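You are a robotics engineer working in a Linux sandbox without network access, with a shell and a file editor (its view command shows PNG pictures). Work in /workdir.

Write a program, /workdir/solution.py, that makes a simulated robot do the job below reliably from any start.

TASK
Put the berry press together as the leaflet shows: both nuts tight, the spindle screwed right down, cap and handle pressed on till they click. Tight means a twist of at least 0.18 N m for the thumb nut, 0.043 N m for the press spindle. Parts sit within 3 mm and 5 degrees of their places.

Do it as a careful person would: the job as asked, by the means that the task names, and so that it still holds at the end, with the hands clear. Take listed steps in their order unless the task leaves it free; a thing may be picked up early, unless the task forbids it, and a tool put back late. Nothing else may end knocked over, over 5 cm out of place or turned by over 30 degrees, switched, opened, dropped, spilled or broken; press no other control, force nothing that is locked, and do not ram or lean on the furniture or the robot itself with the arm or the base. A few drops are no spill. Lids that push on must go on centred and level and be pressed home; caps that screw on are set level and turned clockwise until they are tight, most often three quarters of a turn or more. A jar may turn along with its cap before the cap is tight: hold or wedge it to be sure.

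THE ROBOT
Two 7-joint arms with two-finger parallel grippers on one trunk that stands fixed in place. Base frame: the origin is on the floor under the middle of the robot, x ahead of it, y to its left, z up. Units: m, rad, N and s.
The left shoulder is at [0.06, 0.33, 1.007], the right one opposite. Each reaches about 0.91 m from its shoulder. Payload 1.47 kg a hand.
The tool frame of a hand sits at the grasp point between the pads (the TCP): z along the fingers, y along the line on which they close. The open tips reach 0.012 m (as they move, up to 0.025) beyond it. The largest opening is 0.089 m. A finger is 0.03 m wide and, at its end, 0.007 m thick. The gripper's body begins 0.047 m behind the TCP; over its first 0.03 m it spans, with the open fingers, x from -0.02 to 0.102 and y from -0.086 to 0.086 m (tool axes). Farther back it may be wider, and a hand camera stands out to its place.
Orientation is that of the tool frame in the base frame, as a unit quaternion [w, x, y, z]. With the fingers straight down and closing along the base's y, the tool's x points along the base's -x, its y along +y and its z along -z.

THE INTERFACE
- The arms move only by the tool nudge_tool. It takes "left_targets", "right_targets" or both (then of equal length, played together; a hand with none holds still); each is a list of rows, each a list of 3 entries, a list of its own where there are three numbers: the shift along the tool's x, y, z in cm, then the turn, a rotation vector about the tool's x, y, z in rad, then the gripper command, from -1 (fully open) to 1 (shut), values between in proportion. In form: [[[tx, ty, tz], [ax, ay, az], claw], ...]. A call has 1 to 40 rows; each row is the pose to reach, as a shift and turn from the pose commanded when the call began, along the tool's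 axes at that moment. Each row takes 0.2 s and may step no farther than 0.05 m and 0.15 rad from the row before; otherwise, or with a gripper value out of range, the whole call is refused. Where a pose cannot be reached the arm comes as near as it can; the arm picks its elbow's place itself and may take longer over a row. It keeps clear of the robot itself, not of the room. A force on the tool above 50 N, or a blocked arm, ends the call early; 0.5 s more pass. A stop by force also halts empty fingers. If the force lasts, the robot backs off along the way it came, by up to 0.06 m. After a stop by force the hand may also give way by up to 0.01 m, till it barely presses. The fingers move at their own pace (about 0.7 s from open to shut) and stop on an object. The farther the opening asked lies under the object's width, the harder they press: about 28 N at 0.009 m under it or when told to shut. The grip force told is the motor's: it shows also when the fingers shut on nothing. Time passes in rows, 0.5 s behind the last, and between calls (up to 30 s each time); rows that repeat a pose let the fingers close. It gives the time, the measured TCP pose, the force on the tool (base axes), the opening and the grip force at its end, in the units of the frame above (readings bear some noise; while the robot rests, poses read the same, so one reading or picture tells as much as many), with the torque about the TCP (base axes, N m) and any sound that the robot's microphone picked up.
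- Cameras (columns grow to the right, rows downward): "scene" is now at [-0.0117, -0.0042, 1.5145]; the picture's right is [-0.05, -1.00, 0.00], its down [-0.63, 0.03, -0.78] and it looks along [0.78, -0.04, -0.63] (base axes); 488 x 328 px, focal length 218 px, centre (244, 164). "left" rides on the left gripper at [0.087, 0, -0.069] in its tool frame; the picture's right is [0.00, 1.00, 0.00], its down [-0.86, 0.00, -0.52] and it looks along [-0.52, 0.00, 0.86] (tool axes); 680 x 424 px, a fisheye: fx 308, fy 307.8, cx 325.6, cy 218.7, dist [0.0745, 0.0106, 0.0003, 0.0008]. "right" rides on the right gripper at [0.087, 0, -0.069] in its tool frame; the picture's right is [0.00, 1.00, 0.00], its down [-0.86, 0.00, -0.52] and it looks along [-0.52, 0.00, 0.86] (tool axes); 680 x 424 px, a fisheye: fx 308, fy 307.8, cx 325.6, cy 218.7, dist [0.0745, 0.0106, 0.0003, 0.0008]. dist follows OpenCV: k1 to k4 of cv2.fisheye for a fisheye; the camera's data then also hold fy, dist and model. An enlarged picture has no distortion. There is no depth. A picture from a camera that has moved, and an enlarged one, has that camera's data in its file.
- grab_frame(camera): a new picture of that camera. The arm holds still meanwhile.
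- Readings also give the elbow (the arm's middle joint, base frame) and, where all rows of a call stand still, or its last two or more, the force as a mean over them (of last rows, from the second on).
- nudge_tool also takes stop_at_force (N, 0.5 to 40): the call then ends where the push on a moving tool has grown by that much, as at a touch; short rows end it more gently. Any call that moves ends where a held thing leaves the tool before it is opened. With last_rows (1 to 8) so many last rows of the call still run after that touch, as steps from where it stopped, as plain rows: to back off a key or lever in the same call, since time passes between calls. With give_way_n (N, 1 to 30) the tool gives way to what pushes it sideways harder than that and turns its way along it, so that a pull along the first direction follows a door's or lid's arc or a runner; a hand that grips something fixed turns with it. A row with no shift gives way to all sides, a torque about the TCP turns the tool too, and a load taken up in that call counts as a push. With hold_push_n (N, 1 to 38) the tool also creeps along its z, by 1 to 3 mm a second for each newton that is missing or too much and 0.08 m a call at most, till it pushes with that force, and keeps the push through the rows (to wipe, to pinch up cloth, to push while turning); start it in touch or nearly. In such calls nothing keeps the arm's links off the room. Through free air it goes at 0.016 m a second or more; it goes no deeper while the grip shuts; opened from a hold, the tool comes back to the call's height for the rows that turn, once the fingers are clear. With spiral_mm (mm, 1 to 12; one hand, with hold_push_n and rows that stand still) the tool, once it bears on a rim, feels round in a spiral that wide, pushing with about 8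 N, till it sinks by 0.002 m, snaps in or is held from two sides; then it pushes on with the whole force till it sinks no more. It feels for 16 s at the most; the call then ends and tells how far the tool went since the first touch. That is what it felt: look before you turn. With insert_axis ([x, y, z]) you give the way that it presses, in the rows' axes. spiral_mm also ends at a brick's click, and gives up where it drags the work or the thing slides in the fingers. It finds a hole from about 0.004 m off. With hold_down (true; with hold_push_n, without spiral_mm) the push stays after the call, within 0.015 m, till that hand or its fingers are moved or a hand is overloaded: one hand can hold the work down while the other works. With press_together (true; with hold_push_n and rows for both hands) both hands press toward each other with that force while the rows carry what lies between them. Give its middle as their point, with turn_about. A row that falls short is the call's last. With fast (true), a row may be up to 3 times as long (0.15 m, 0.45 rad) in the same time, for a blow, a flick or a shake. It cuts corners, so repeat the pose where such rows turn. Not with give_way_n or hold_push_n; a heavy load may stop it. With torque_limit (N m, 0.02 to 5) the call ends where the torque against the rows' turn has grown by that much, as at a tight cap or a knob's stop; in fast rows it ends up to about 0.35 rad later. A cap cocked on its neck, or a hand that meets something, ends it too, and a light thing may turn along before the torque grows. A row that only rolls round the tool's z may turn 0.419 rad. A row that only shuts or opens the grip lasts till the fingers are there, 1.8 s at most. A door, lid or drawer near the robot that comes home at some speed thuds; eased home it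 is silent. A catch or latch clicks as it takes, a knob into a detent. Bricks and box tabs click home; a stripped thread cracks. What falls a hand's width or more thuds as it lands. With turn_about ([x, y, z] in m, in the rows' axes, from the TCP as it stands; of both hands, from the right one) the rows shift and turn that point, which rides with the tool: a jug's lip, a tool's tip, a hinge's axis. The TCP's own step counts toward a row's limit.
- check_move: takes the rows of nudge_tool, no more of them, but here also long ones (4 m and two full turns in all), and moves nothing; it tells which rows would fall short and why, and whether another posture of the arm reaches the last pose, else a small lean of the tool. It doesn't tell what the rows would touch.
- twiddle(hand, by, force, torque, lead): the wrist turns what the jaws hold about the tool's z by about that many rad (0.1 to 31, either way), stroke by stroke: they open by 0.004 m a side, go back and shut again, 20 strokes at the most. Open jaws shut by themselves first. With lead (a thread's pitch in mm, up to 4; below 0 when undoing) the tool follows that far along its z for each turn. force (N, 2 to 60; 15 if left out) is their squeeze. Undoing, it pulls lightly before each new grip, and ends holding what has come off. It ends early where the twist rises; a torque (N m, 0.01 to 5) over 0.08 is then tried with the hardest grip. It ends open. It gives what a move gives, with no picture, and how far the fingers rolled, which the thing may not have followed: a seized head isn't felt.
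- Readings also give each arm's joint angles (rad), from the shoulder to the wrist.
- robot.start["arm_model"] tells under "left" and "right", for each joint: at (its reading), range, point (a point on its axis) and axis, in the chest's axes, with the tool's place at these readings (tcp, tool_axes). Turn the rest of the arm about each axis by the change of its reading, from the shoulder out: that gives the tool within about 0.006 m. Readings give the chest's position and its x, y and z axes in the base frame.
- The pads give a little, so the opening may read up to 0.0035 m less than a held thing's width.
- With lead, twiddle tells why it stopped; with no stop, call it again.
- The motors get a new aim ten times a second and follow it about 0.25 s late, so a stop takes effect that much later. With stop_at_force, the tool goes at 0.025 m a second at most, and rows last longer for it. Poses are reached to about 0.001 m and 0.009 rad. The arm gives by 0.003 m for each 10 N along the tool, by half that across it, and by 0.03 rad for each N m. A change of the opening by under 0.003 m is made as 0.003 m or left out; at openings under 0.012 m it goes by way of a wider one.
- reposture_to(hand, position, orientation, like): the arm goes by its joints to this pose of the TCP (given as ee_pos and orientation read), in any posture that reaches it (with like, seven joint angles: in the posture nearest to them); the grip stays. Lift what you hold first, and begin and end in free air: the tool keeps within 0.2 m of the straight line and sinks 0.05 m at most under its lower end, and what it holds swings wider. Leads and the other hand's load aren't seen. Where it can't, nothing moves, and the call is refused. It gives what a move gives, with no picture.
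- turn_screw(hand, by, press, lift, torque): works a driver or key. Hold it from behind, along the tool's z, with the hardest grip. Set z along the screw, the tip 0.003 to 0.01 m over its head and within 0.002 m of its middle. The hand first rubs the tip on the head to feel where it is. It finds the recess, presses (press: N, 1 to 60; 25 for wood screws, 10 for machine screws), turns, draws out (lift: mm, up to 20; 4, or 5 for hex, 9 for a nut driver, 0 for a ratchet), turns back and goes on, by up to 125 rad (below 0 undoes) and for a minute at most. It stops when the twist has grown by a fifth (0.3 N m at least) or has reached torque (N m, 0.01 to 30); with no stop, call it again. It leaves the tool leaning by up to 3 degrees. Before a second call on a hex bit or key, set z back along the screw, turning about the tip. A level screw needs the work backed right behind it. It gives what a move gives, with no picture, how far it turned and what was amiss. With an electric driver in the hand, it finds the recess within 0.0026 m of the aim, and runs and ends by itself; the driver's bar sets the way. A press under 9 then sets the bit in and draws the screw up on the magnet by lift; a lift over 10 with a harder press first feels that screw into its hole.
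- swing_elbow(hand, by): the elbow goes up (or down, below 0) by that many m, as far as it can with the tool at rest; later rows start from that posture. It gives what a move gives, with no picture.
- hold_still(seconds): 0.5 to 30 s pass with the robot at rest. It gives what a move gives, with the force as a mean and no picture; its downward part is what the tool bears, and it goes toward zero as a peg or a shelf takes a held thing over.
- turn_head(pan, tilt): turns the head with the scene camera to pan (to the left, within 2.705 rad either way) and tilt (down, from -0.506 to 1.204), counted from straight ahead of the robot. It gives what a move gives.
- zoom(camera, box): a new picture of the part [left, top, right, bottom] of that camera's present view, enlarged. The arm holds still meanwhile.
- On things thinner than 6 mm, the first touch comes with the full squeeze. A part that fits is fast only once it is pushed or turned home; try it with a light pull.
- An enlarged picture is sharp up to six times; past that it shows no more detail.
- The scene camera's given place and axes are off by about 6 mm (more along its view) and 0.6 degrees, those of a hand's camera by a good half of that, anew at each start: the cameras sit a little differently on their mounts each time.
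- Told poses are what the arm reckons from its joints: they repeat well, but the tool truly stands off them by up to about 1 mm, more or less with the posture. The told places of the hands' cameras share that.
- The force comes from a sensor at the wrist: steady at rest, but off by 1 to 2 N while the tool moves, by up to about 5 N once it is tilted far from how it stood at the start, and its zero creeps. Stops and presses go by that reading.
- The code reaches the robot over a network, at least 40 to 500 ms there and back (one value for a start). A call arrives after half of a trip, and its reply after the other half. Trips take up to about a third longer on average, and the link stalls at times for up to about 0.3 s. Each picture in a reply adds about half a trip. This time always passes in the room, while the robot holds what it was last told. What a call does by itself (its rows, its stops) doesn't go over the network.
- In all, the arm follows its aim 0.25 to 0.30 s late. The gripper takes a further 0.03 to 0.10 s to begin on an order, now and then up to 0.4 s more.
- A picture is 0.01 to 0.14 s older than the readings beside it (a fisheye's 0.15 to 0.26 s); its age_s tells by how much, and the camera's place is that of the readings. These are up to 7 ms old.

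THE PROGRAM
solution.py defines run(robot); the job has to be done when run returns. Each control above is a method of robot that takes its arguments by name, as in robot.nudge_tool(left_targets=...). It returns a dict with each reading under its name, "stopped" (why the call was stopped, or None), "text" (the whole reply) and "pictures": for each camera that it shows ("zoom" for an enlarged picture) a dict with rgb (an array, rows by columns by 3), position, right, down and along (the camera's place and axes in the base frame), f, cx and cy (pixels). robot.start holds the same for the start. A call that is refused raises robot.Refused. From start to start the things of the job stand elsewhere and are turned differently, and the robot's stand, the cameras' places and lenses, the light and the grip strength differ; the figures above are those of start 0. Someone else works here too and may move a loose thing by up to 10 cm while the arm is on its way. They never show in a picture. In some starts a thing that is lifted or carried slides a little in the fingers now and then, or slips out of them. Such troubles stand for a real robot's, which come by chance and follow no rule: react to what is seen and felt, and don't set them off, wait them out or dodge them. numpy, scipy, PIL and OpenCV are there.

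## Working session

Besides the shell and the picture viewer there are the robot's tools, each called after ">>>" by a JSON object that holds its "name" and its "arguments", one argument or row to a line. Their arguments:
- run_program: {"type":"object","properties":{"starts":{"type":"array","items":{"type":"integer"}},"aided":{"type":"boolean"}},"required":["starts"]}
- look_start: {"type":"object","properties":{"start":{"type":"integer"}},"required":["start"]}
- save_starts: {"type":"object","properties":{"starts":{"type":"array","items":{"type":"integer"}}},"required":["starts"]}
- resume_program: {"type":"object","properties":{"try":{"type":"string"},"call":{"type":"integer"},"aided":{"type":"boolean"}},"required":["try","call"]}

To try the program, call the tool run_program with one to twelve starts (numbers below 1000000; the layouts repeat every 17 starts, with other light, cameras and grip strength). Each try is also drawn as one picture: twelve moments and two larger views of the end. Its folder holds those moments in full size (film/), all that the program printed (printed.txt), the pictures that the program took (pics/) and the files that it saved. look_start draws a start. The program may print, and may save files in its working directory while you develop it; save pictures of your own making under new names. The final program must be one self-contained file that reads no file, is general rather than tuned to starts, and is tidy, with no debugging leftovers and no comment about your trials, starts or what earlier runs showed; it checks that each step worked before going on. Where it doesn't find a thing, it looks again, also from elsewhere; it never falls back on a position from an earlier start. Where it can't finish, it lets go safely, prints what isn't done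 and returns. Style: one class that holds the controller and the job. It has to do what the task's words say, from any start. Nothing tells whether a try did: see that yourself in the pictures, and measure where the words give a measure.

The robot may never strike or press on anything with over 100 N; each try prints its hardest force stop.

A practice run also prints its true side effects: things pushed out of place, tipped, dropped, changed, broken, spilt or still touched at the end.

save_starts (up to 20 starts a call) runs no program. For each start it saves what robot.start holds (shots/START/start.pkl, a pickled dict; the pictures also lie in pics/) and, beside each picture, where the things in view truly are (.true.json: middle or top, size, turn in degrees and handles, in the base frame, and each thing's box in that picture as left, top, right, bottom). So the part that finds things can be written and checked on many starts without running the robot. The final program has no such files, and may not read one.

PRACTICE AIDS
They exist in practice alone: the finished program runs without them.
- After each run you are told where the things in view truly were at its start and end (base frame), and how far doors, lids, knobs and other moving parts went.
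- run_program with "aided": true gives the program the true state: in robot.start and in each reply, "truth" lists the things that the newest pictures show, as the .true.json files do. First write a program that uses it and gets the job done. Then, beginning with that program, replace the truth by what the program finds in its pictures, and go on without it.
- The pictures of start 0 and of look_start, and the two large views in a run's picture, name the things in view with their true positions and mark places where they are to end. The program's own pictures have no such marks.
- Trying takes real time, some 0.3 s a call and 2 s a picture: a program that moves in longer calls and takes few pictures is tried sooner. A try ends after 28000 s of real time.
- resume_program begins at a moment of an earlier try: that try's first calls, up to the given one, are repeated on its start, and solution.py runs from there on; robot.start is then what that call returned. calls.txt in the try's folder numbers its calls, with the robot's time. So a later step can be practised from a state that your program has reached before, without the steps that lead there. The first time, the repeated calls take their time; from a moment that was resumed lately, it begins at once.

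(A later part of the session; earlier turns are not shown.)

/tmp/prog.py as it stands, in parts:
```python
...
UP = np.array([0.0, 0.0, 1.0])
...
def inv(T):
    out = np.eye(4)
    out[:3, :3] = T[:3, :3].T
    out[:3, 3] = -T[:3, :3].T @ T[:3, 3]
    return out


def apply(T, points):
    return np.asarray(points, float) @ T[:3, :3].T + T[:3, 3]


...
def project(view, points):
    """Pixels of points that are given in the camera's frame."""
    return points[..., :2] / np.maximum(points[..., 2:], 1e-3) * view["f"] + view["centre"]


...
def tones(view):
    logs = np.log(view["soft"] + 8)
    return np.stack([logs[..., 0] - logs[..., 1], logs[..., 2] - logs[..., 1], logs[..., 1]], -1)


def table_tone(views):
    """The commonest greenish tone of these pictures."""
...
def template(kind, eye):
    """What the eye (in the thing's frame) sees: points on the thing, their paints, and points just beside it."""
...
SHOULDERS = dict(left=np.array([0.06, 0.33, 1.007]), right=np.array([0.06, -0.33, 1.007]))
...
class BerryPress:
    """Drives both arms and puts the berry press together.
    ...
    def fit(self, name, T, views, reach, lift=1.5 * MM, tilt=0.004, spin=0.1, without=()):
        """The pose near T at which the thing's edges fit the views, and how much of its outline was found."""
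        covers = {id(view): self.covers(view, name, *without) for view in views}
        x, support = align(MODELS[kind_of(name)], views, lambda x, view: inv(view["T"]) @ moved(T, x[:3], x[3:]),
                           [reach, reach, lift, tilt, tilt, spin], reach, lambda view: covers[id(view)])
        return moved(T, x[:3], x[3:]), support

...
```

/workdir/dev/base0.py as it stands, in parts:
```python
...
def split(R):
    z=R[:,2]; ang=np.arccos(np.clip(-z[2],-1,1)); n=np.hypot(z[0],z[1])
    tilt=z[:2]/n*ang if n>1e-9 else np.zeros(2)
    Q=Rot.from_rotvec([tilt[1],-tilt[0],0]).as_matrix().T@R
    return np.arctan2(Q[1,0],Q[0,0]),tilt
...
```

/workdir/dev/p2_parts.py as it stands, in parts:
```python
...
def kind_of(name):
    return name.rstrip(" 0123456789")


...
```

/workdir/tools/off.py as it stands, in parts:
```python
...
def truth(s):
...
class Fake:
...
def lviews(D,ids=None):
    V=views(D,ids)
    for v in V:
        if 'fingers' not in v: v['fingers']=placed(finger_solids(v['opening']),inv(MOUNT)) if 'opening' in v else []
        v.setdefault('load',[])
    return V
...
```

```bash
cd /workdir; cat dev/harness.py; echo ------; cat dev/e9.py; echo ------; cat dev/e10.py; echo -----; cat dev/e7.py; echo ----; cat tools/off.py tools/lv.py tools/build.py tools/det.py
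```

```text
# ======== development harness
import json, pickle, time, traceback, base64, zlib
np.set_printoptions(precision=4, suppress=True, linewidth=200)
LOG = open('log.txt', 'a')
def log(*a):
    print(*a, file=LOG, flush=True)
def show(T):
    return '[%.1f %.1f %.1f yaw %.1f tilt %.1f]' % (*(T[:3, 3] * 1000), np.degrees(yaw_of(T)), np.degrees(np.arccos(np.clip(T[2, 2], -1, 1))))
def rel(T):
    return '[%.2f %.2f %.2f | %.2f %.2f %.2f]' % (*(T[:3, 3] * 1000), *np.degrees(turn_of(T)))
COUNT = dict(calls=0, zooms=0)
_call, _picture = BerryPress.call, BerryPress.picture
def call(self, control, **k):
    t = time.time(); r = _call(self, control, **k); COUNT['calls'] += 1
    if control == 'check_move':
        log('  #%d check' % COUNT['calls'], r['text'][:200])
    elif control != 'zoom':
        hs = [h for h in SHOULDERS if h + '_targets' in k or k.get('hand') == h]
        for h in hs or ['right']:
            log('  #%d t=%.0f %s %s n=%d %s pos %s F %s M %s op %.1f q %s%s' % (COUNT['calls'], r.get('t', -1), control, h, len(k.get(h + '_targets', [])), {a: b for a, b in k.items() if 'targets' not in a and a != 'hand'} or '',
                np.round(np.array(r[h + '_ee_pos']) * 1000, 1).tolist(), r[h + '_ft_force'], r[h + '_torque'], r[h + '_opening'] * 1000, ' '.join('%.1f' % q for q in r[h + '_joint angles']), ' STOP ' + r['stopped'].split('; the commanded')[0].replace('the force on the tool changed by as much as was asked', 'asked').replace('stopped in ', '') if r['stopped'] else ''))
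        extra = {a: b for a, b in r.items() if not a.startswith(('left_', 'right_', 'chest', 'head', 'left joints', 'right joints', 'stopped in')) and a not in ('t', 'text', 'stopped', 'pictures', 'truth')}
        if extra: log('     extra', extra)
    return r
def picture(self, box):
    v = _picture(self, box); camera = self.hand; v['id'] = COUNT['zooms']; COUNT['zooms'] += 1
    with open('views.pkl', 'ab') as f: pickle.dump({k: x for k, x in v.items() if k in ('camera', 'f', 'T', 'centre', 'tool', 'fingers', 'load', 'id')}, f)
    log('  #%d picture %d %s f=%.0f' % (COUNT['calls'], v['id'], camera, v['f']))
    return v
BerryPress.call, BerryPress.picture = call, picture
def checkpoint(self, label):
    state = {k: v for k, v in self.__dict__.items() if k not in ('robot', 'reading')}
    state['reading'] = {k: v for k, v in self.reading.items() if k not in ('pictures', 'truth')}
    pickle.dump((state, dict(COUNT)), open('cp_%d.pkl' % COUNT['calls'], 'wb'))
    log('CHECKPOINT', COUNT['calls'], label, 't=%.0f' % self.reading.get('t', 0), 'cpu %.0f' % time.process_time())
def restore(robot):
    if 'STATE' not in globals():
        return BerryPress(robot)
    b = BerryPress.__new__(BerryPress); state, count = pickle.loads(zlib.decompress(base64.b64decode(STATE)))
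    b.__dict__.update(state); b.robot = robot; COUNT.update(count)
    return b
_fit = BerryPress.fit
def traced(name, fmt=None):
    old = getattr(BerryPress, name, None)
    if old is None: return
    def new(self, *a, **k):
        t = time.process_time(); log('>', name, *[x for x in a if isinstance(x, (str, int, float, bool))])
        before = dict(self.things); held = self.load
        try:
            r = old(self, *a, **k)
        except Exception as e:
            log('<', name, 'FAILED', repr(e)); raise
        notes = ['%s %s d %s' % (n, show(T), rel(moved(T @ inv(moved(before[n], -before[n][:3, 3])), -before[n][:3, 3])) if n in before else '') for n, T in self.things.items()
                 if (n not in before or not np.allclose(before[n], T)) and (n not in self.fitted or n in [x for x in a if isinstance(x, str)])]
        if self.load and (not held or not np.allclose(held[1], self.load[1])): notes.append('held ' + rel(self.load[1]) + (' d ' + rel(inv(held[1]) @ self.load[1]) if held else ''))
        log('<', name, 'cpu %.1f' % (time.process_time() - t), r if isinstance(r, (str, int, float, bool)) else '', '; '.join(notes) if fmt != 'quiet' else '')
        return r
    setattr(BerryPress, name, new)
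for _n in 'survey calibrate refine locate check_load take let_go pull_pan stage lower_into find_again press screw fetch'.split(): traced(_n)
def fit(self, name, *a, **k):
    T, s = _fit(self, name, *a, **k)
    if getattr(self, 'verbose', False): log('    fit', name, show(T), '%.2f' % s)
    return T, s
BerryPress.fit = fit
------
def put(b, name, host, seats, depth, go=True):
    seat = b.fetch(name, host, seats)
    b.check_load()
    rise = b.lower_into(host, seat, depth); print(name, 'rise %.1f' % (rise * 1000))
    if go:
        b.let_go(); b.fitted[name] = inv(b.things['pan']) @ b.things[host] @ seat @ at(z=rise / MM); checkpoint(b, name)
def run(robot):
    b = restore(robot)
    try:
        if 'STATE' not in globals():
            views = b.survey(); b.calibrate('right'); b.calibrate('left'); b.refine(views); checkpoint(b, 'surveyed')
            for h in SHOULDERS: log(h, rel(inv(MOUNT) @ b.mount[h]))
        b.verbose = True
        if not b.fitted:
            b.bring_pan_near(); checkpoint(b, 'pulled')
        if 'sieve' not in b.fitted: put(b, 'sieve', 'pan', [at(0, -SPOUT, 44)], 0.015)
        for k in range(1, 9):
            name = 'stave %d' % k
            if name not in b.fitted:
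                put(b, name, 'pan', [s for s in SLOTS if all(norm((s - f)[:2, 3]) > 0.01 for n, f in b.fitted.items())], 0.021)
        if 'hoop' not in b.fitted: put(b, 'hoop', 'pan', [at(z=146.7 - 14)], 0.015)
        if 'ram' not in b.fitted: put(b, 'ram', 'pan', [at(z=FLOOR)], 0.09)
        b.park()
    except Exception:
        traceback.print_exc(); log(traceback.format_exc())
------
def put(b, name, host, seats, depth, go=True):
    seat = b.fetch(name, host, seats)
    b.check_load()
    rise = b.lower_into(host, seat, depth); print(name, 'rise %.1f' % (rise * 1000))
    b.fitted[name] = inv(b.things['pan']) @ b.things[host] @ seat @ at(z=rise / MM)
    if go: b.let_go()
    checkpoint(b, name)
def press(b, name, top):
    T = b.tool(); P = b.things[name] @ at(z=top)
    b.set_fingers(0); T[:3, 3] = P[:3, 3] + UP * fingertip(0)
    b.move(moved(T, UP * 0.004), step=0.01); b.feel(moved(T, -UP * 0.01), 3, step=0.002); z = b.tool()[2, 3]
    for f in 10, 20, 30, 38:
        b.play([b.tool()] * 5, hold_push_n=f); log('TEXT', b.reading['text'][-300:]); print(name, f, 'sank %.1f' % ((z - b.tool()[2, 3]) * 1000), b.reading[b.hand + '_ft_force'])
    b.move(moved(T, UP * 0.01), step=0.005); b.feel(moved(T, -UP * 0.02), 3, step=0.002); print(name, 'top now %.1f' % ((b.tool()[2, 3] - fingertip(0) - b.things['pan'][2, 3]) * 1000), 'was %.1f' % ((z - fingertip(0) - b.things['pan'][2, 3]) * 1000))
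    b.note(name, moved(b.things[name], UP * (b.tool()[2, 3] - z))); b.move(moved(T, UP * 0.03)); checkpoint(b, 'pressed')
def run(robot):
    b = restore(robot)
    try:
        b.verbose = True
        if 'cap' not in b.fitted:
            b.note('ram', b.things['ram'] @ at(z=2))
            put(b, 'cap', 'ram', [at(z=101 - 8)], 0.008); press(b, 'cap', 12.5)
        if 'yoke' not in b.fitted: put(b, 'yoke', 'pan', [at(z=SHOULDER)], 0.033)
        for name in 'nut 1', 'nut 2':
            if name not in b.fitted:
                seats = [at(s * POST, 0, SHOULDER + 19.5) for s in (1, -1)]
                put(b, name, 'pan', [s for s in seats if all(norm((s - f)[:2, 3]) > 0.01 for n, f in b.fitted.items())], 0.013, False)
                for k in range(4):
                    r = b.call('twiddle', hand=b.hand, by=25, lead=1.25, force=15, torque=0.25); log('TEXT', r['text'][:600]); print(r['text'][:400])
                    if r['stopped']: break
                b.gap[b.hand] = b.opening(); b.let_go(); checkpoint(b, 'screwed')
        b.park()
    except Exception:
        traceback.print_exc(); log(traceback.format_exc())
-----
def run(robot):
    b = BerryPress(robot); views = b.survey()
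    pickle.dump(dict(things=b.things, top=b.top, table=b.table), open('world.pkl', 'wb')); print(len(b.things), 'things')
----
# offline access to the program
import sys,time,json; sys.path.insert(0,'/workdir/tools')
from lv import *
PARTS=sorted(glob.glob('/workdir/dev/p[0-9]*.py'))
exec(compile(''.join(open(p).read() for p in PARTS),'/tmp/prog.py','exec')); open('/tmp/prog.py','w').write(''.join(open(p).read() for p in PARTS))
def show(T): return '[%.1f %.1f %.1f yaw %.1f tilt %.1f]' % (*(T[:3, 3] * 1000), np.degrees(yaw_of(T)), np.degrees(np.arccos(np.clip(T[2, 2], -1, 1))))
def rel(T): return '[%.2f %.2f %.2f | %.2f %.2f %.2f]' % (*(T[:3, 3] * 1000), *np.degrees(turn_of(T)))
def truth(s):
    th={}
    for f in glob.glob(f'/workdir/shots/{s%17}/pics/*.true.json'):
        for t in json.load(open(f))['things']: th[(t['name'],*t['centre'][:2])]=t
    out=[]
    for t in th.values():
        k=t['name'].split()[-1]; T=flat(*t['centre'][:2],0.74,np.radians(t['yaw']))
        if k=='pan': T=T@at(0,13.5)
        if k=='stave': T=T@at(0,0,6,90)
        if k!='spindle': out.append((k,T))
    return out
class Fake:
    Refused=ValueError
    def __init__(s,n=0): s.start=pickle.load(open(f'/workdir/shots/{n%17}/start.pkl','rb'))
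def lviews(D,ids=None):
    V=views(D,ids)
    for v in V:
        if 'fingers' not in v: v['fingers']=placed(finger_solids(v['opening']),inv(MOUNT)) if 'opening' in v else []
        v.setdefault('load',[])
    return V
def overlay(b,v,name,T,gain=1.6,size=500,pad=25,without=()):
    s=outline(MODELS[kind_of(name)],inv(v['T'])@T,v,b.covers(v,name,*without)); im=(255*(v['rgb']/255.)**(1/gain)).astype(np.uint8)
    if len(s['index'])<4: return cv2.resize(im,(size,size))
    off,st=find_edges(v,s,3.0); px=s['pixels']; lo=np.maximum(px.min(0)-pad,0).astype(int); hi=np.minimum(px.max(0)+pad,680).astype(int)
    im=im[lo[1]:hi[1],lo[0]:hi[0]]; k=size/max(im.shape[:2]); im=cv2.resize(im,None,fx=k,fy=k,interpolation=cv2.INTER_CUBIC)
    for p,o,t in zip((px-lo+0.5)*k-0.5,off,st): cv2.circle(im,(int(p[0]*8),int(p[1]*8)),9,(0,255,255) if abs(o)<1.5 and t>0.4 else (255,0,255),-1,cv2.LINE_AA,3)
    return im
def state(run,cp):
    st,_=pickle.load(open(f'/workdir/runs/{run}/cp_{cp}.pkl','rb')); b=BerryPress(Fake(0)); b.__dict__.update(st); return b
import pickle,glob,cv2,numpy as np,sys,os
np.set_printoptions(precision=4,suppress=True,linewidth=200)
def views(D,ids=None):
    V=[];f=open(D+'/views.pkl','rb')
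    while True:
        try: V.append(pickle.load(f))
        except EOFError: break
    fs=sorted(glob.glob(D+'/pics/*zoom.png'),key=lambda s:int(os.path.basename(s).split('_')[0])); fs=fs[len(fs)-len(V):]
    out=[]
    for v,p in zip(V,fs):
        if ids is not None and v['id'] not in ids: continue
        v['file']=p; v['rgb']=cv2.imread(p)[...,::-1].copy(); v['soft']=cv2.GaussianBlur(v['rgb'].astype(np.float32),(0,0),0.8); out.append(v)
    return out
def sheet(name,ims,cols,scale=1.0):
    ims=[cv2.resize(i,None,fx=scale,fy=scale,interpolation=cv2.INTER_AREA if scale<1 else cv2.INTER_CUBIC) for i in ims]
    h=max(i.shape[0] for i in ims);w=max(i.shape[1] for i in ims);M=np.zeros((h*((len(ims)+cols-1)//cols),w*cols,3),np.uint8)
    for k,i in enumerate(ims): M[k//cols*h:k//cols*h+i.shape[0],k%cols*w:k%cols*w+i.shape[1]]=i
    cv2.imwrite(name,M[...,::-1])
if __name__=='__main__':
    ids=[int(a) for a in sys.argv[4:]]; V={v['id']:v for v in views(sys.argv[1],ids)}
    sheet('/workdir/v/a.png',[V[i]['rgb'] for i in ids],int(sys.argv[2]),float(sys.argv[3]))
import sys,glob,base64,zlib
src=''.join(open(p).read() for p in sorted(glob.glob('/workdir/dev/p[0-9]*.py')))
if sys.argv[1]=='final':
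    src+='\n\ndef run(robot):\n    BerryPress(robot).run()\n'
else:
    src+=open('/workdir/dev/harness.py').read()
    if len(sys.argv)>2: src+='STATE = %r\n'%base64.b64encode(zlib.compress(open(f'/workdir/runs/{sys.argv[2]}/cp_{sys.argv[3]}.pkl','rb').read())).decode()
    src+=open('/workdir/dev/'+sys.argv[1]+'.py').read()
compile(src,'solution.py','exec'); open('/workdir/solution.py','w').write(src); print(len(src.splitlines()),'lines')
from off import *
for r in sys.argv[1:]:
    s=int(r.split('start')[1]); V=lviews(r,[1,2,3,4] if '011' in r else [0,1,2,3]); tr=truth(s); b=BerryPress(Fake(s)); t=time.time()
    if '011' in r: V=[V[1],V[0],V[3],V[2]]
    b.tone={h:table_tone([v for v in V if v['camera']==h]) for h in SHOULDERS}
    S=BerryPress.search; M={}
    def search(name,*a,**k):
        r=S(b,name,*a,**k); M[name]=r[0]; return r
    b.search=search
    b.find_pan(V); b.find_top(V); b.find_leaflet(V[1::2]); b.find_things(V)
    out=[]
    for n,T in b.things.items():
        e=[(norm(U[:2,3]-T[:2,3]),np.degrees(wrap(yaw_of(U)-yaw_of(T)))) for k,U in tr if k==kind_of(n)]
        if e and (min(e)[0]>0.013 or n=='pan' and abs(min(e)[1])>3): out.append('BAD %s %.0f %.0f'%(n,min(e)[0]*1000,min(e)[1]))
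    print(s,'t %.0f'%(time.time()-t),len(b.things),'z %.3f'%b.table,'leaf',show(b.things['leaflet']),'%.2f'%b.fit('leaflet',b.things['leaflet'],V[1::2],0.008)[1],' '.join('%s %.2f'%(k[:6],m) for k,m in M.items()),out,'edge %.2f'%(0.5-b.inside_top([0.5,0])))
    pickle.dump(dict(things=b.things,top=b.top,table=b.table),open(f'/workdir/v/world{s%17}.pkl','wb'))
```

View /workdir/start0/pics/000_scene.png

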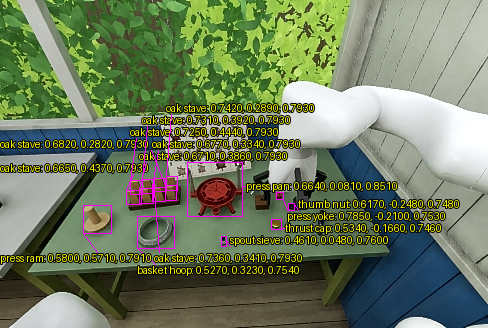

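```bash
cd /workdir; ls runs runs/018_start27 runs/018_start27/* | head -80; cat runs/018_start27/log.txt; cat runs/018_start29/log.txt; cat shots/0/pics/000_scene.true.json | head -c 3000
```

```text
runs/018_start27/calls.txt
runs/018_start27/film.png
runs/018_start27/log.txt
runs/018_start27/printed.txt
runs/018_start27/solution.py
runs/018_start27/views.pkl
runs/018_start27/world.pkl

runs:
002_start1
003_start1
004_start1
005_start2
006_start16
007_start16
008_start16
010_start1
010_start4
011_start22
011_start24
011_start25
011_start26
011_start28
011_start31
011_start33
011_start34
012_start0
013_start0
014_start0
015_start0
016_start0
017_start0
018_start18
018_start19
018_start20
018_start21
018_start23
018_start27
018_start29
018_start30
018_start32

runs/018_start27:
calls.txt
film
film.png
log.txt
pics
printed.txt
solution.py
views.pkl
world.pkl

runs/018_start27/film:
00_0s.png
01_0s.png
02_5s.png
03_5s.png
04_5s.png
05_12s.png
06_12s.png
07_18s.png
08_18s.png
09_18s.png
10_22s.png
11_22s.png

runs/018_start27/pics:
000_left.json
000_left.png
000_right.json
000_right.png
000_scene.json
000_scene.png
006_zoom.json
006_zoom.png
008_zoom.json
008_zoom.png
012_zoom.json
012_zoom.png
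> survey
  #1 t=5 nudge_tool right n=24  pos [419.9, -463.0, 1097.1] F [0.2, 0.1, -0.1] M [-0.02, 0.04, 0.0] op 88.8 q 0.1 -0.3 -0.4 2.0 -0.1 1.5 -0.2
  #2 t=6 nudge_tool right n=2  pos [419.9, -461.0, 1096.7] F [0.0, 0.0, 0.1] M [0.0, 0.0, 0.0] op 88.8 q 0.1 -0.3 -0.4 2.0 -0.1 1.5 -0.2
  #3 t=12 nudge_tool left n=24  pos [560.4, 420.0, 1089.7] F [1.2, -0.5, -0.1] M [0.04, 0.16, 0.05] op 88.8 q 0.3 -0.3 -0.5 2.1 -0.1 0.8 -0.1
  #4 picture 0 left f=386
  #5 t=15 nudge_tool left n=8  pos [559.3, 119.6, 1089.5] F [1.3, -0.4, -0.1] M [0.04, 0.18, 0.03] op 88.8 q 0.5 -0.1 0.0 1.9 -0.3 0.9 0.6
  #6 picture 1 left f=386
  #7 t=18 nudge_tool left n=10  pos [421.2, 462.6, 1096.0] F [-0.1, 0.1, 0.1] M [-0.01, -0.01, 0.0] op 88.8 q 0.3 -0.4 -0.5 2.0 -0.2 1.5 -0.2
  #8 t=20 nudge_tool right n=5  pos [560.4, -420.0, 1089.9] F [0.1, 0.8, 0.3] M [-0.1, 0.03, -0.06] op 88.8 q 0.1 -0.2 -0.3 2.1 0.0 0.8 -0.2
  #9 picture 2 right f=386
  #10 t=22 nudge_tool right n=8  pos [559.7, -120.3, 1088.5] F [0.1, 1.0, 0.3] M [-0.13, 0.03, -0.08] op 88.8 q 0.3 -0.1 0.2 2.0 -0.2 0.9 0.6
  #11 picture 3 right f=386
< survey cpu 13.5  pan [627.3 103.3 734.7 yaw -3.1 tilt 0.1] d ; leaflet [804.1 49.1 736.8 yaw 3.4 tilt 0.1] d ; rack [595.6 361.0 736.9 yaw 166.7 tilt 0.1] d ; stave 1 [642.9 430.2 742.3 yaw 166.7 tilt 0.1] d ; stave 2 [630.9 379.5 742.4 yaw 166.7 tilt 0.1] d ; stave 3 [619.0 328.8 742.5 yaw 166.7 tilt 0.1] d ; stave 4 [607.0 278.1 742.7 yaw 166.7 tilt 0.1] d ; stave 5 [584.3 444.0 742.4 yaw 166.7 tilt 0.1] d ; stave 6 [572.3 393.3 742.5 yaw 166.7 tilt 0.1] d ; stave 7 [560.4 342.6 742.6 yaw 166.7 tilt 0.1] d ; stave 8 [548.4 291.9 742.7 yaw 166.7 tilt 0.1] d ; yoke [830.3 -252.0 738.0 yaw 10.7 tilt 0.1] d ; ram [432.9 315.3 734.3 yaw -0.0 tilt 0.0] d ; cap [454.8 -156.6 734.5 yaw 0.0 tilt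 0.0] d ; handle [477.7 -281.1 735.9 yaw 106.3 tilt 0.0] d ; nut 1 [618.2 -215.7 735.8 yaw 15.4 tilt 0.0] d ; nut 2 [567.5 -374.5 736.8 yaw 15.1 tilt 0.0] d ; sieve [662.7 -362.6 733.7 yaw 0.0 tilt 0.1] d ; spindle [457.6 67.8 740.5 yaw 68.8 tilt 81.6] d 
> survey
  #1 t=5 nudge_tool right n=24  pos [419.5, -462.4, 1097.2] F [0.2, -0.5, 0.1] M [0.08, 0.03, 0.0] op 89.0 q 0.1 -0.3 -0.4 2.0 -0.1 1.5 -0.2
  #2 t=6 nudge_tool right n=2  pos [420.5, -461.8, 1097.4] F [0.2, -0.2, 0.2] M [0.04, 0.03, 0.0] op 89.0 q 0.1 -0.3 -0.4 2.0 -0.1 1.5 -0.2
  #3 t=12 nudge_tool left n=24  pos [559.5, 419.6, 1089.8] F [0.6, 0.3, -0.2] M [-0.06, 0.07, -0.01] op 89.0 q -0.1 -0.2 -0.1 2.1 0.1 0.8 -0.2
  #4 picture 0 left f=386
  #5 t=14 nudge_tool left n=8  pos [558.6, 120.2, 1090.8] F [0.6, 0.5, -0.1] M [-0.06, 0.06, -0.02] op 89.0 q 0.1 -0.1 0.3 2.0 -0.2 0.9 0.5
  #6 picture 1 left f=386
  #7 t=17 nudge_tool left n=10  pos [420.8, 463.0, 1097.6] F [0.4, -0.1, 0.0] M [0.01, 0.06, -0.01] op 89.0 q -0.1 -0.3 -0.2 2.0 -0.1 1.5 -0.3
  #8 t=19 nudge_tool right n=5  pos [559.1, -419.7, 1090.4] F [0.9, -0.5, 0.5] M [0.07, 0.15, 0.03] op 89.0 q 0.2 -0.2 -0.3 2.1 -0.0 0.8 -0.2
  #9 picture 2 right f=386
  #10 t=22 nudge_tool right n=8  pos [560.0, -119.7, 1089.5] F [0.7, -0.4, 0.3] M [0.05, 0.12, 0.03] op 89.0 q 0.3 -0.1 0.1 1.9 -0.2 0.9 0.6
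  #11 picture 3 right f=386
< survey cpu 12.2  pan [704.1 -45.5 736.2 yaw -92.1 tilt 0.4] d ; leaflet [866.4 -133.8 738.3 yaw 1.3 tilt 0.2] d ; rack [729.9 259.5 737.9 yaw 153.7 tilt 0.2] d ; stave 1 [791.5 316.2 743.4 yaw 153.7 tilt 0.2] d ; stave 2 [768.4 269.5 743.5 yaw 153.7 tilt 0.2] d ; stave 3 [745.3 222.8 743.6 yaw 153.7 tilt 0.2] d ; stave 4 [722.2 176.1 743.8 yaw 153.7 tilt 0.2] d ; stave 5 [737.5 342.9 743.2 yaw 153.7 tilt 0.2] d ; stave 6 [714.4 296.2 743.4 yaw 153.7 tilt 0.2] d ; stave 7 [691.3 249.5 743.5 yaw 153.7 tilt 0.2] d ; stave 8 [668.2 202.8 743.6 yaw 153.7 tilt 0.2] d ; block [737.5 -226.1 736.2 yaw 21.0 tilt 0.0] d ; yoke [709.0 -426.1 736.1 yaw 88.8 tilt 0.0] d ; hoop [493.7 207.2 735.5 yaw -0.0 tilt 0.1] d ; ram [679.6 489.5 735.5 yaw -0.0 tilt 0.2] d ; cap [485.2 -263.6 735.4 yaw 0.0 tilt 0.0] d ; handle [514.3 -453.2 736.9 yaw 166.1 tilt 0.0] d ; nut 1 [573.6 -337.8 737.3 yaw 0.3 tilt 0.0] d ; nut 2 [572.5 -266.7 736.7 yaw 26.2 tilt 0.0] d ; sieve [492.8 -382.2 736.5 yaw -0.0 tilt 0.0] d 
{"time_s": 0.0, "things": [{"name": "press pan", "centre": [0.664, 0.081, 0.851], "size": [0.228, 0.205, 0.222], "yaw": -89.0, "tilt": 0, "foot_top_z": [0.74, 0.962], "box": [187, 162, 242, 216]}, {"name": "spout sieve", "centre": [0.461, 0.048, 0.76], "size": [0.022, 0.022, 0.041], "yaw": -172.0, "tilt": 0, "foot_top_z": [0.74, 0.781], "box": [221, 236, 226, 246]}, {"name": "oak stave", "centre": [0.665, 0.437, 0.793], "size": [0.034, 0.01, 0.095], "yaw": -84.0, "tilt": 0, "foot_top_z": [0.746, 0.841], "box": [126, 190, 141, 204]}, {"name": "oak stave", "centre": [0.671, 0.386, 0.793], "size": [0.034, 0.01, 0.095], "yaw": -84.0, "tilt": 0, "foot_top_z": [0.746, 0.841], "box": [139, 188, 153, 203]}, {"name": "oak stave", "centre": [0.677, 0.334, 0.793], "size":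 [0.034, 0.01, 0.095], "yaw": -84.0, "tilt": 0, "foot_top_z": [0.746, 0.841], "box": [152, 187, 165, 201]}, {"name": "oak stave", "centre": [0.682, 0.282, 0.793], "size": [0.034, 0.01, 0.095], "yaw": -84.0, "tilt": 0, "foot_top_z": [0.746, 0.841], "box": [165, 185, 176, 200]}, {"name": "oak stave", "centre": [0.725, 0.444, 0.793], "size": [0.034, 0.01, 0.095], "yaw": -84.0, "tilt": 0, "foot_top_z": [0.746, 0.841], "box": [130, 180, 142, 194]}, {"name": "oak stave", "centre": [0.731, 0.392, 0.793], "size": [0.034, 0.01, 0.095], "yaw": -84.0, "tilt": 0, "foot_top_z": [0.746, 0.841], "box": [142, 179, 153, 193]}, {"name": "oak stave", "centre": [0.736, 0.341, 0.793], "size": [0.034, 0.01, 0.095], "yaw": -84.0, "tilt": 0, "foot_top_z": [0.746, 0.841], "box": [154, 178, 165, 191]}, {"name": "oak stave", "centre": [0.742, 0.289, 0.793], "size": [0.034, 0.01, 0.095], "yaw": -84.0, "tilt": 0, "foot_top_z": [0.746, 0.841], "box": [166, 176, 177, 190]}, {"name": "basket hoop", "centre": [0.527, 0.323, 0.754], "size": [0.14, 0.14, 0.029], "yaw": 83.0, "tilt": 0, "foot_top_z": [0.74, 0.769], "box": [137, 216, 174, 248]}, {"name": "press ram", "centre": [0.58, 0.571, 0.791], "size": [0.095, 0.095, 0.102], "yaw": 131.0, "tilt": 0, "foot_top_z": [0.74, 0.842], "box": [83, 205, 111, 233]}, {"name": "press yoke", "centre": [0.785, -0.21, 0.753], "size": [0.228, 0.04, 0.026], "yaw": 178.0, "tilt": 0, "foot_top_z": [0.74, 0.766], "box": [276, 192, 283, 199]}, {"name": "thrust cap", "centre": [0.534, -0.166, 0.746], "size": [0.039, 0.039, 0.013], "yaw": -107.0, "tilt": 0, "foot_top_z": [0.74, 0.753], "box": [271, 219, 281, 229]}, {"name": "thumb nut", "centre": [0.617, -0.248, 0.748], "size": [0.03, 0.03, 0.017], "yaw": -50.0, "tilt": 0, "foot_top_z": [0.74, 0.757], "box": [288, 203, 294, 210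]}, {"name": "thumb nut", "centre": [0.8, -0.286, 0.748], "size": [0.03, 0.03, 0.017], "yaw": 149.0, "tilt": 0, "foot_top_z": [0.74, 0.757]}]}
```

```bash
cd /workdir; python3 tools/lv.py runs/018_start27 2 0.9 0 1 2 3; cp v/a.png v/b.png; python3 tools/lv.py runs/018_start29 2 0.9 0 1 2 3; cd tools; python3 det.py ../runs/018_start27 ../runs/018_start29
```

```text
27 t 12 19 z 0.735 leaf [804.1 49.1 736.8 yaw 3.4 tilt 0.1] 0.94 bowl 0.27 full r 0.42 block 0.18 yoke 0.77 hoop 0.02 ram 0.78 cap 0.87 handle 0.41 nut 1 0.76 nut 2 0.70 sieve 0.51 spindl 0.34 [] edge 0.35
29 t 10 20 z 0.736 leaf [866.4 -133.8 738.3 yaw 1.3 tilt 0.2] 0.74 bowl 0.57 full r 0.64 block 0.43 yoke 0.51 hoop 0.56 ram 0.72 cap 0.93 handle 0.57 nut 1 0.74 nut 2 0.64 sieve 0.35 spindl 0.08 [] edge 0.33
```

View /workdir/v/b.png

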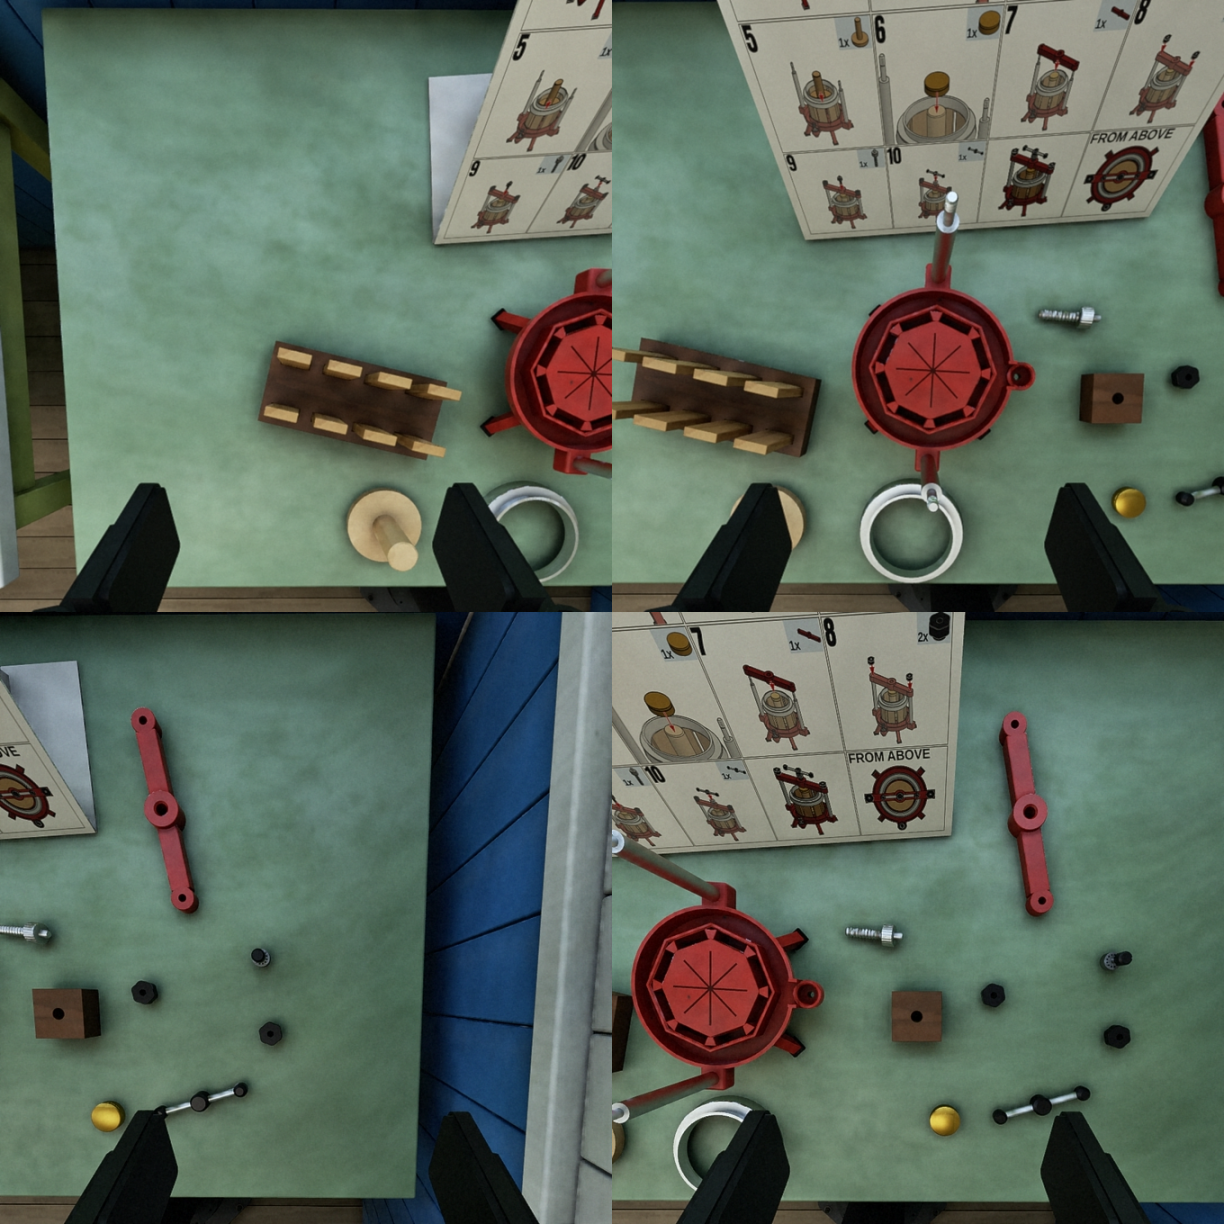

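View /workdir/v/a.png

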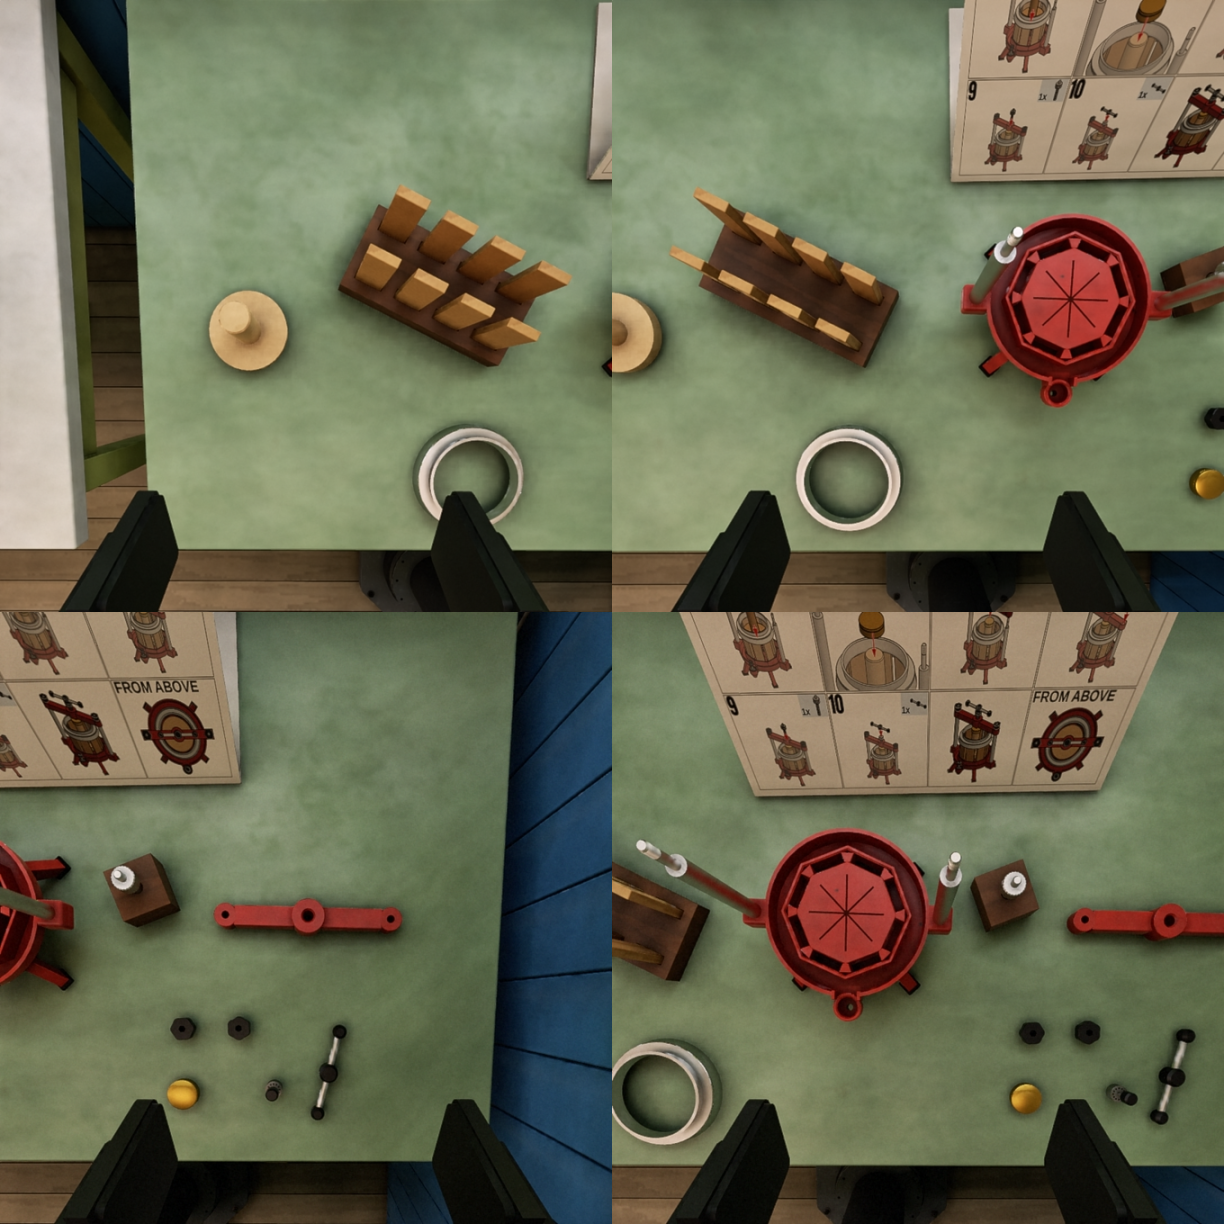

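```bash
cd /workdir/tools; cat > col2.py <<'EOF'
from off import *
runs=sorted(glob.glob('../runs/011_*')+glob.glob('../runs/018_*'))
rows={}
for r in runs:
    s=int(r.split('start')[1]); V=lviews(r,[1,2,3,4] if '011' in r else [0,1,2,3]); tr=truth(s); b=BerryPress(Fake(s)); b.table=0.74
    b.things={f'{k} {i}':T for i,(k,T) in enumerate(tr)}
    for h in SHOULDERS:
        VV=[v for v in V if v['camera']==h]; mode=table_tone(VV)
        # table points
        spots=np.mgrid[0.38:0.8:0.01,-0.6:0.6:0.01,0:1].reshape(3,-1).T+UP*0.74
        ev=[]
        for v in VV:
            p=project(v,apply(inv(v['T']),spots)).astype(int); p=p[(p>=0).all(1)&(p<680).all(1)]; ev.append(tones(v)[p[:,1],p[:,0]])
        ev=np.vstack(ev); ev=ev[ev[:,0]+ev[:,1]<-0.2]; ev=ev[ev[:,0]<-0.03]; med=np.median(ev,0)
        line_=f'{s} {h[0]} mode {mode.round(2)} med {med.round(2)} q {np.percentile(ev[:,:2]-med[:2],[3,97],axis=0).T.ravel().round(2)}'
        for n,T in b.things.items():
            k=kind_of(n)
            if k not in ('hoop','block','ram','nut','cap','yoke'): continue
            for v in VV:
                T2,sup=b.fit(n,T,[v],0.009,0.004)
                if sup<0.45: continue
                seen=inv(v['T'])@T2; ins,pa,_=template(k,tuple(np.round(inv(seen)[:3,3]/0.06)*0.06))
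                p=project(v,apply(seen,ins)).astype(int); p=p[(p>=0).all(1)&(p<680).all(1)]
                if len(p)>10:
                    t=np.median(tones(v)[p[:,1],p[:,0]],0); rows.setdefault(k,[]).append([s,*(t-mode),*(t-med),*t])
        print(line_)
for k,a in rows.items():
    a=np.array(a); print(k,len(a)); print('  min',a[:,1:].min(0).round(2)); print('  max',a[:,1:].max(0).round(2)); print('  sd ',a[:,1:].std(0).round(3))
EOF
python3 col2.py
```

```text
22 l mode [-0.13 -0.31  4.7 ] med [-0.12 -0.29  4.76] q [-0.03  0.05 -0.07  0.07]
22 r mode [-0.15 -0.35  4.58] med [-0.12 -0.33  4.67] q [-0.05  0.05 -0.08  0.09]
24 l mode [-0.12 -0.32  4.82] med [-0.08 -0.32  4.89] q [-0.05  0.04 -0.06  0.06]
24 r mode [-0.12 -0.31  4.6 ] med [-0.09 -0.32  4.67] q [-0.04  0.05 -0.07  0.07]
25 l mode [-0.09 -0.28  4.83] med [-0.08 -0.28  4.86] q [-0.03  0.04 -0.06  0.03]
25 r mode [-0.1  -0.28  4.63] med [-0.09 -0.29  4.65] q [-0.04  0.05 -0.08  0.05]
26 l mode [-0.2  -0.29  4.78] med [-0.18 -0.3   4.81] q [-0.08  0.09 -0.08  0.13]
26 r mode [-0.17 -0.33  4.67] med [-0.15 -0.33  4.7 ] q [-0.08  0.08 -0.08  0.16]
28 l mode [-0.15 -0.29  4.82] med [-0.11 -0.28  4.89] q [-0.06  0.04 -0.08  0.07]
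28 r mode [-0.17 -0.3   4.83] med [-0.14 -0.3   4.89] q [-0.05  0.07 -0.06  0.09]
31 l mode [-0.11 -0.32  5.13] med [-0.08 -0.31  5.15] q [-0.06  0.04 -0.07  0.09]
31 r mode [-0.09 -0.34  4.79] med [-0.09 -0.34  4.8 ] q [-0.36  0.05 -0.06  0.54]
33 l mode [-0.17 -0.31  4.74] med [-0.14 -0.31  4.77] q [-0.05  0.06 -0.07  0.07]
33 r mode [-0.15 -0.33  4.72] med [-0.12 -0.32  4.81] q [-0.05  0.07 -0.07  0.08]
34 l mode [-0.1  -0.35  4.74] med [-0.06 -0.33  4.82] q [-0.05  0.03 -0.08  0.09]
34 r mode [-0.09 -0.41  4.56] med [-0.07 -0.4   4.59] q [-0.16  0.04 -0.07  0.25]
18 l mode [-0.15 -0.18  5.05] med [-0.15 -0.18  5.05] q [-0.05  0.06 -0.07  0.07]
18 r mode [-0.16 -0.16  5.11] med [-0.15 -0.2   5.05] q [-0.06  0.06 -0.06  0.08]
19 l mode [-0.11 -0.29  4.82] med [-0.08 -0.27  4.9 ] q [-0.05  0.04 -0.09  0.09]
19 r mode [-0.07 -0.35  4.64] med [-0.06 -0.36  4.69] q [-0.04  0.03 -0.05  0.05]
20 l mode [-0.19 -0.28  4.81] med [-0.17 -0.28  4.82] q [-0.04  0.07 -0.07  0.09]
20 r mode [-0.19 -0.29  4.81] med [-0.18 -0.29  4.87] q [-0.06  0.07 -0.07  0.11]
21 l mode [-0.1  -0.32  4.87] med [-0.09 -0.32  4.91] q [-0.05  0.05 -0.07  0.07]
21 r mode [-0.12 -0.33  4.79] med [-0.1  -0.33  4.84] q [-0.05  0.06 -0.06  0.08]
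23 l mode [-0.02 -0.44  4.82] med [-0.04 -0.45  4.31] q [-0.08  0.01 -0.12  0.16]
23 r mode [-0.15 -0.37  4.68] med [-0.13 -0.37  4.77] q [-0.05  0.08 -0.08  0.09]
27 l mode [-0.25 -0.14  4.99] med [-0.23 -0.16  4.94] q [-0.05  0.1  -0.06  0.09]
27 r mode [-0.26 -0.12  4.86] med [-0.24 -0.18  4.83] q [-0.07  0.09 -0.05  0.1 ]
29 l mode [-0.12 -0.25  5.02] med [-0.1  -0.28  5.  ] q [-0.04  0.05 -0.06  0.08]
29 r mode [-0.11 -0.3   4.83] med [-0.09 -0.32  4.8 ] q [-0.05  0.05 -0.07  0.09]
30 l mode [-0.12 -0.3   4.93] med [-0.1  -0.29  4.99] q [-0.04  0.05 -0.06  0.07]
30 r mode [-0.13 -0.3   4.69] med [-0.1  -0.3   4.75] q [-0.05  0.05 -0.07  0.08]
32 l mode [-0.16 -0.23  4.79] med [-0.13 -0.23  4.87] q [-0.05  0.06 -0.05  0.06]
32 r mode [-0.15 -0.26  4.71] med [-0.14 -0.26  4.76] q [-0.04  0.07 -0.07  0.07]
hoop 48
  min [ 0.04 -0.01 -1.31  0.03 -0.01 -1.28 -0.2  -0.39  3.55]
  max [ 0.21  0.29  0.5   0.19  0.3   0.96  0.09 -0.04  5.34]
  sd  [0.031 0.07  0.312 0.032 0.061 0.315 0.054 0.071 0.325]
ram 33
  min [ 0.04 -0.13 -1.74  0.02 -0.1  -1.69 -0.21 -0.49  3.24]
  max [ 0.34  0.01  0.37  0.32  0.03  0.82  0.27 -0.13  5.29]
  sd  [0.05  0.03  0.352 0.051 0.03  0.376 0.075 0.064 0.345]
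yoke 45
  min [ 0.77 -0.04 -1.94  0.75 -0.05 -2.01  0.6  -0.4   2.76]
  max [ 1.42  0.18 -0.16  1.41  0.24 -0.22  1.29  0.06  4.68]
  sd  [0.133 0.063 0.255 0.131 0.072 0.265 0.152 0.098 0.299]
cap 41
  min [ 0.08 -0.96 -1.82  0.07 -0.93 -1.86 -0.07 -1.22  2.89]
  max [ 0.45  0.07  0.41  0.42  0.07  0.32  0.32 -0.19  5.16]
  sd  [0.065 0.178 0.371 0.062 0.176 0.368 0.074 0.174 0.355]
nut 76
  min [ 0.   -0.07 -1.9  -0.03 -0.07 -1.97 -0.14 -0.38  2.9 ]
  max [ 0.25  0.3  -0.38  0.24  0.3  -0.45  0.14  0.06  4.25]
  sd  [0.045 0.057 0.342 0.047 0.054 0.335 0.067 0.068 0.346]
```

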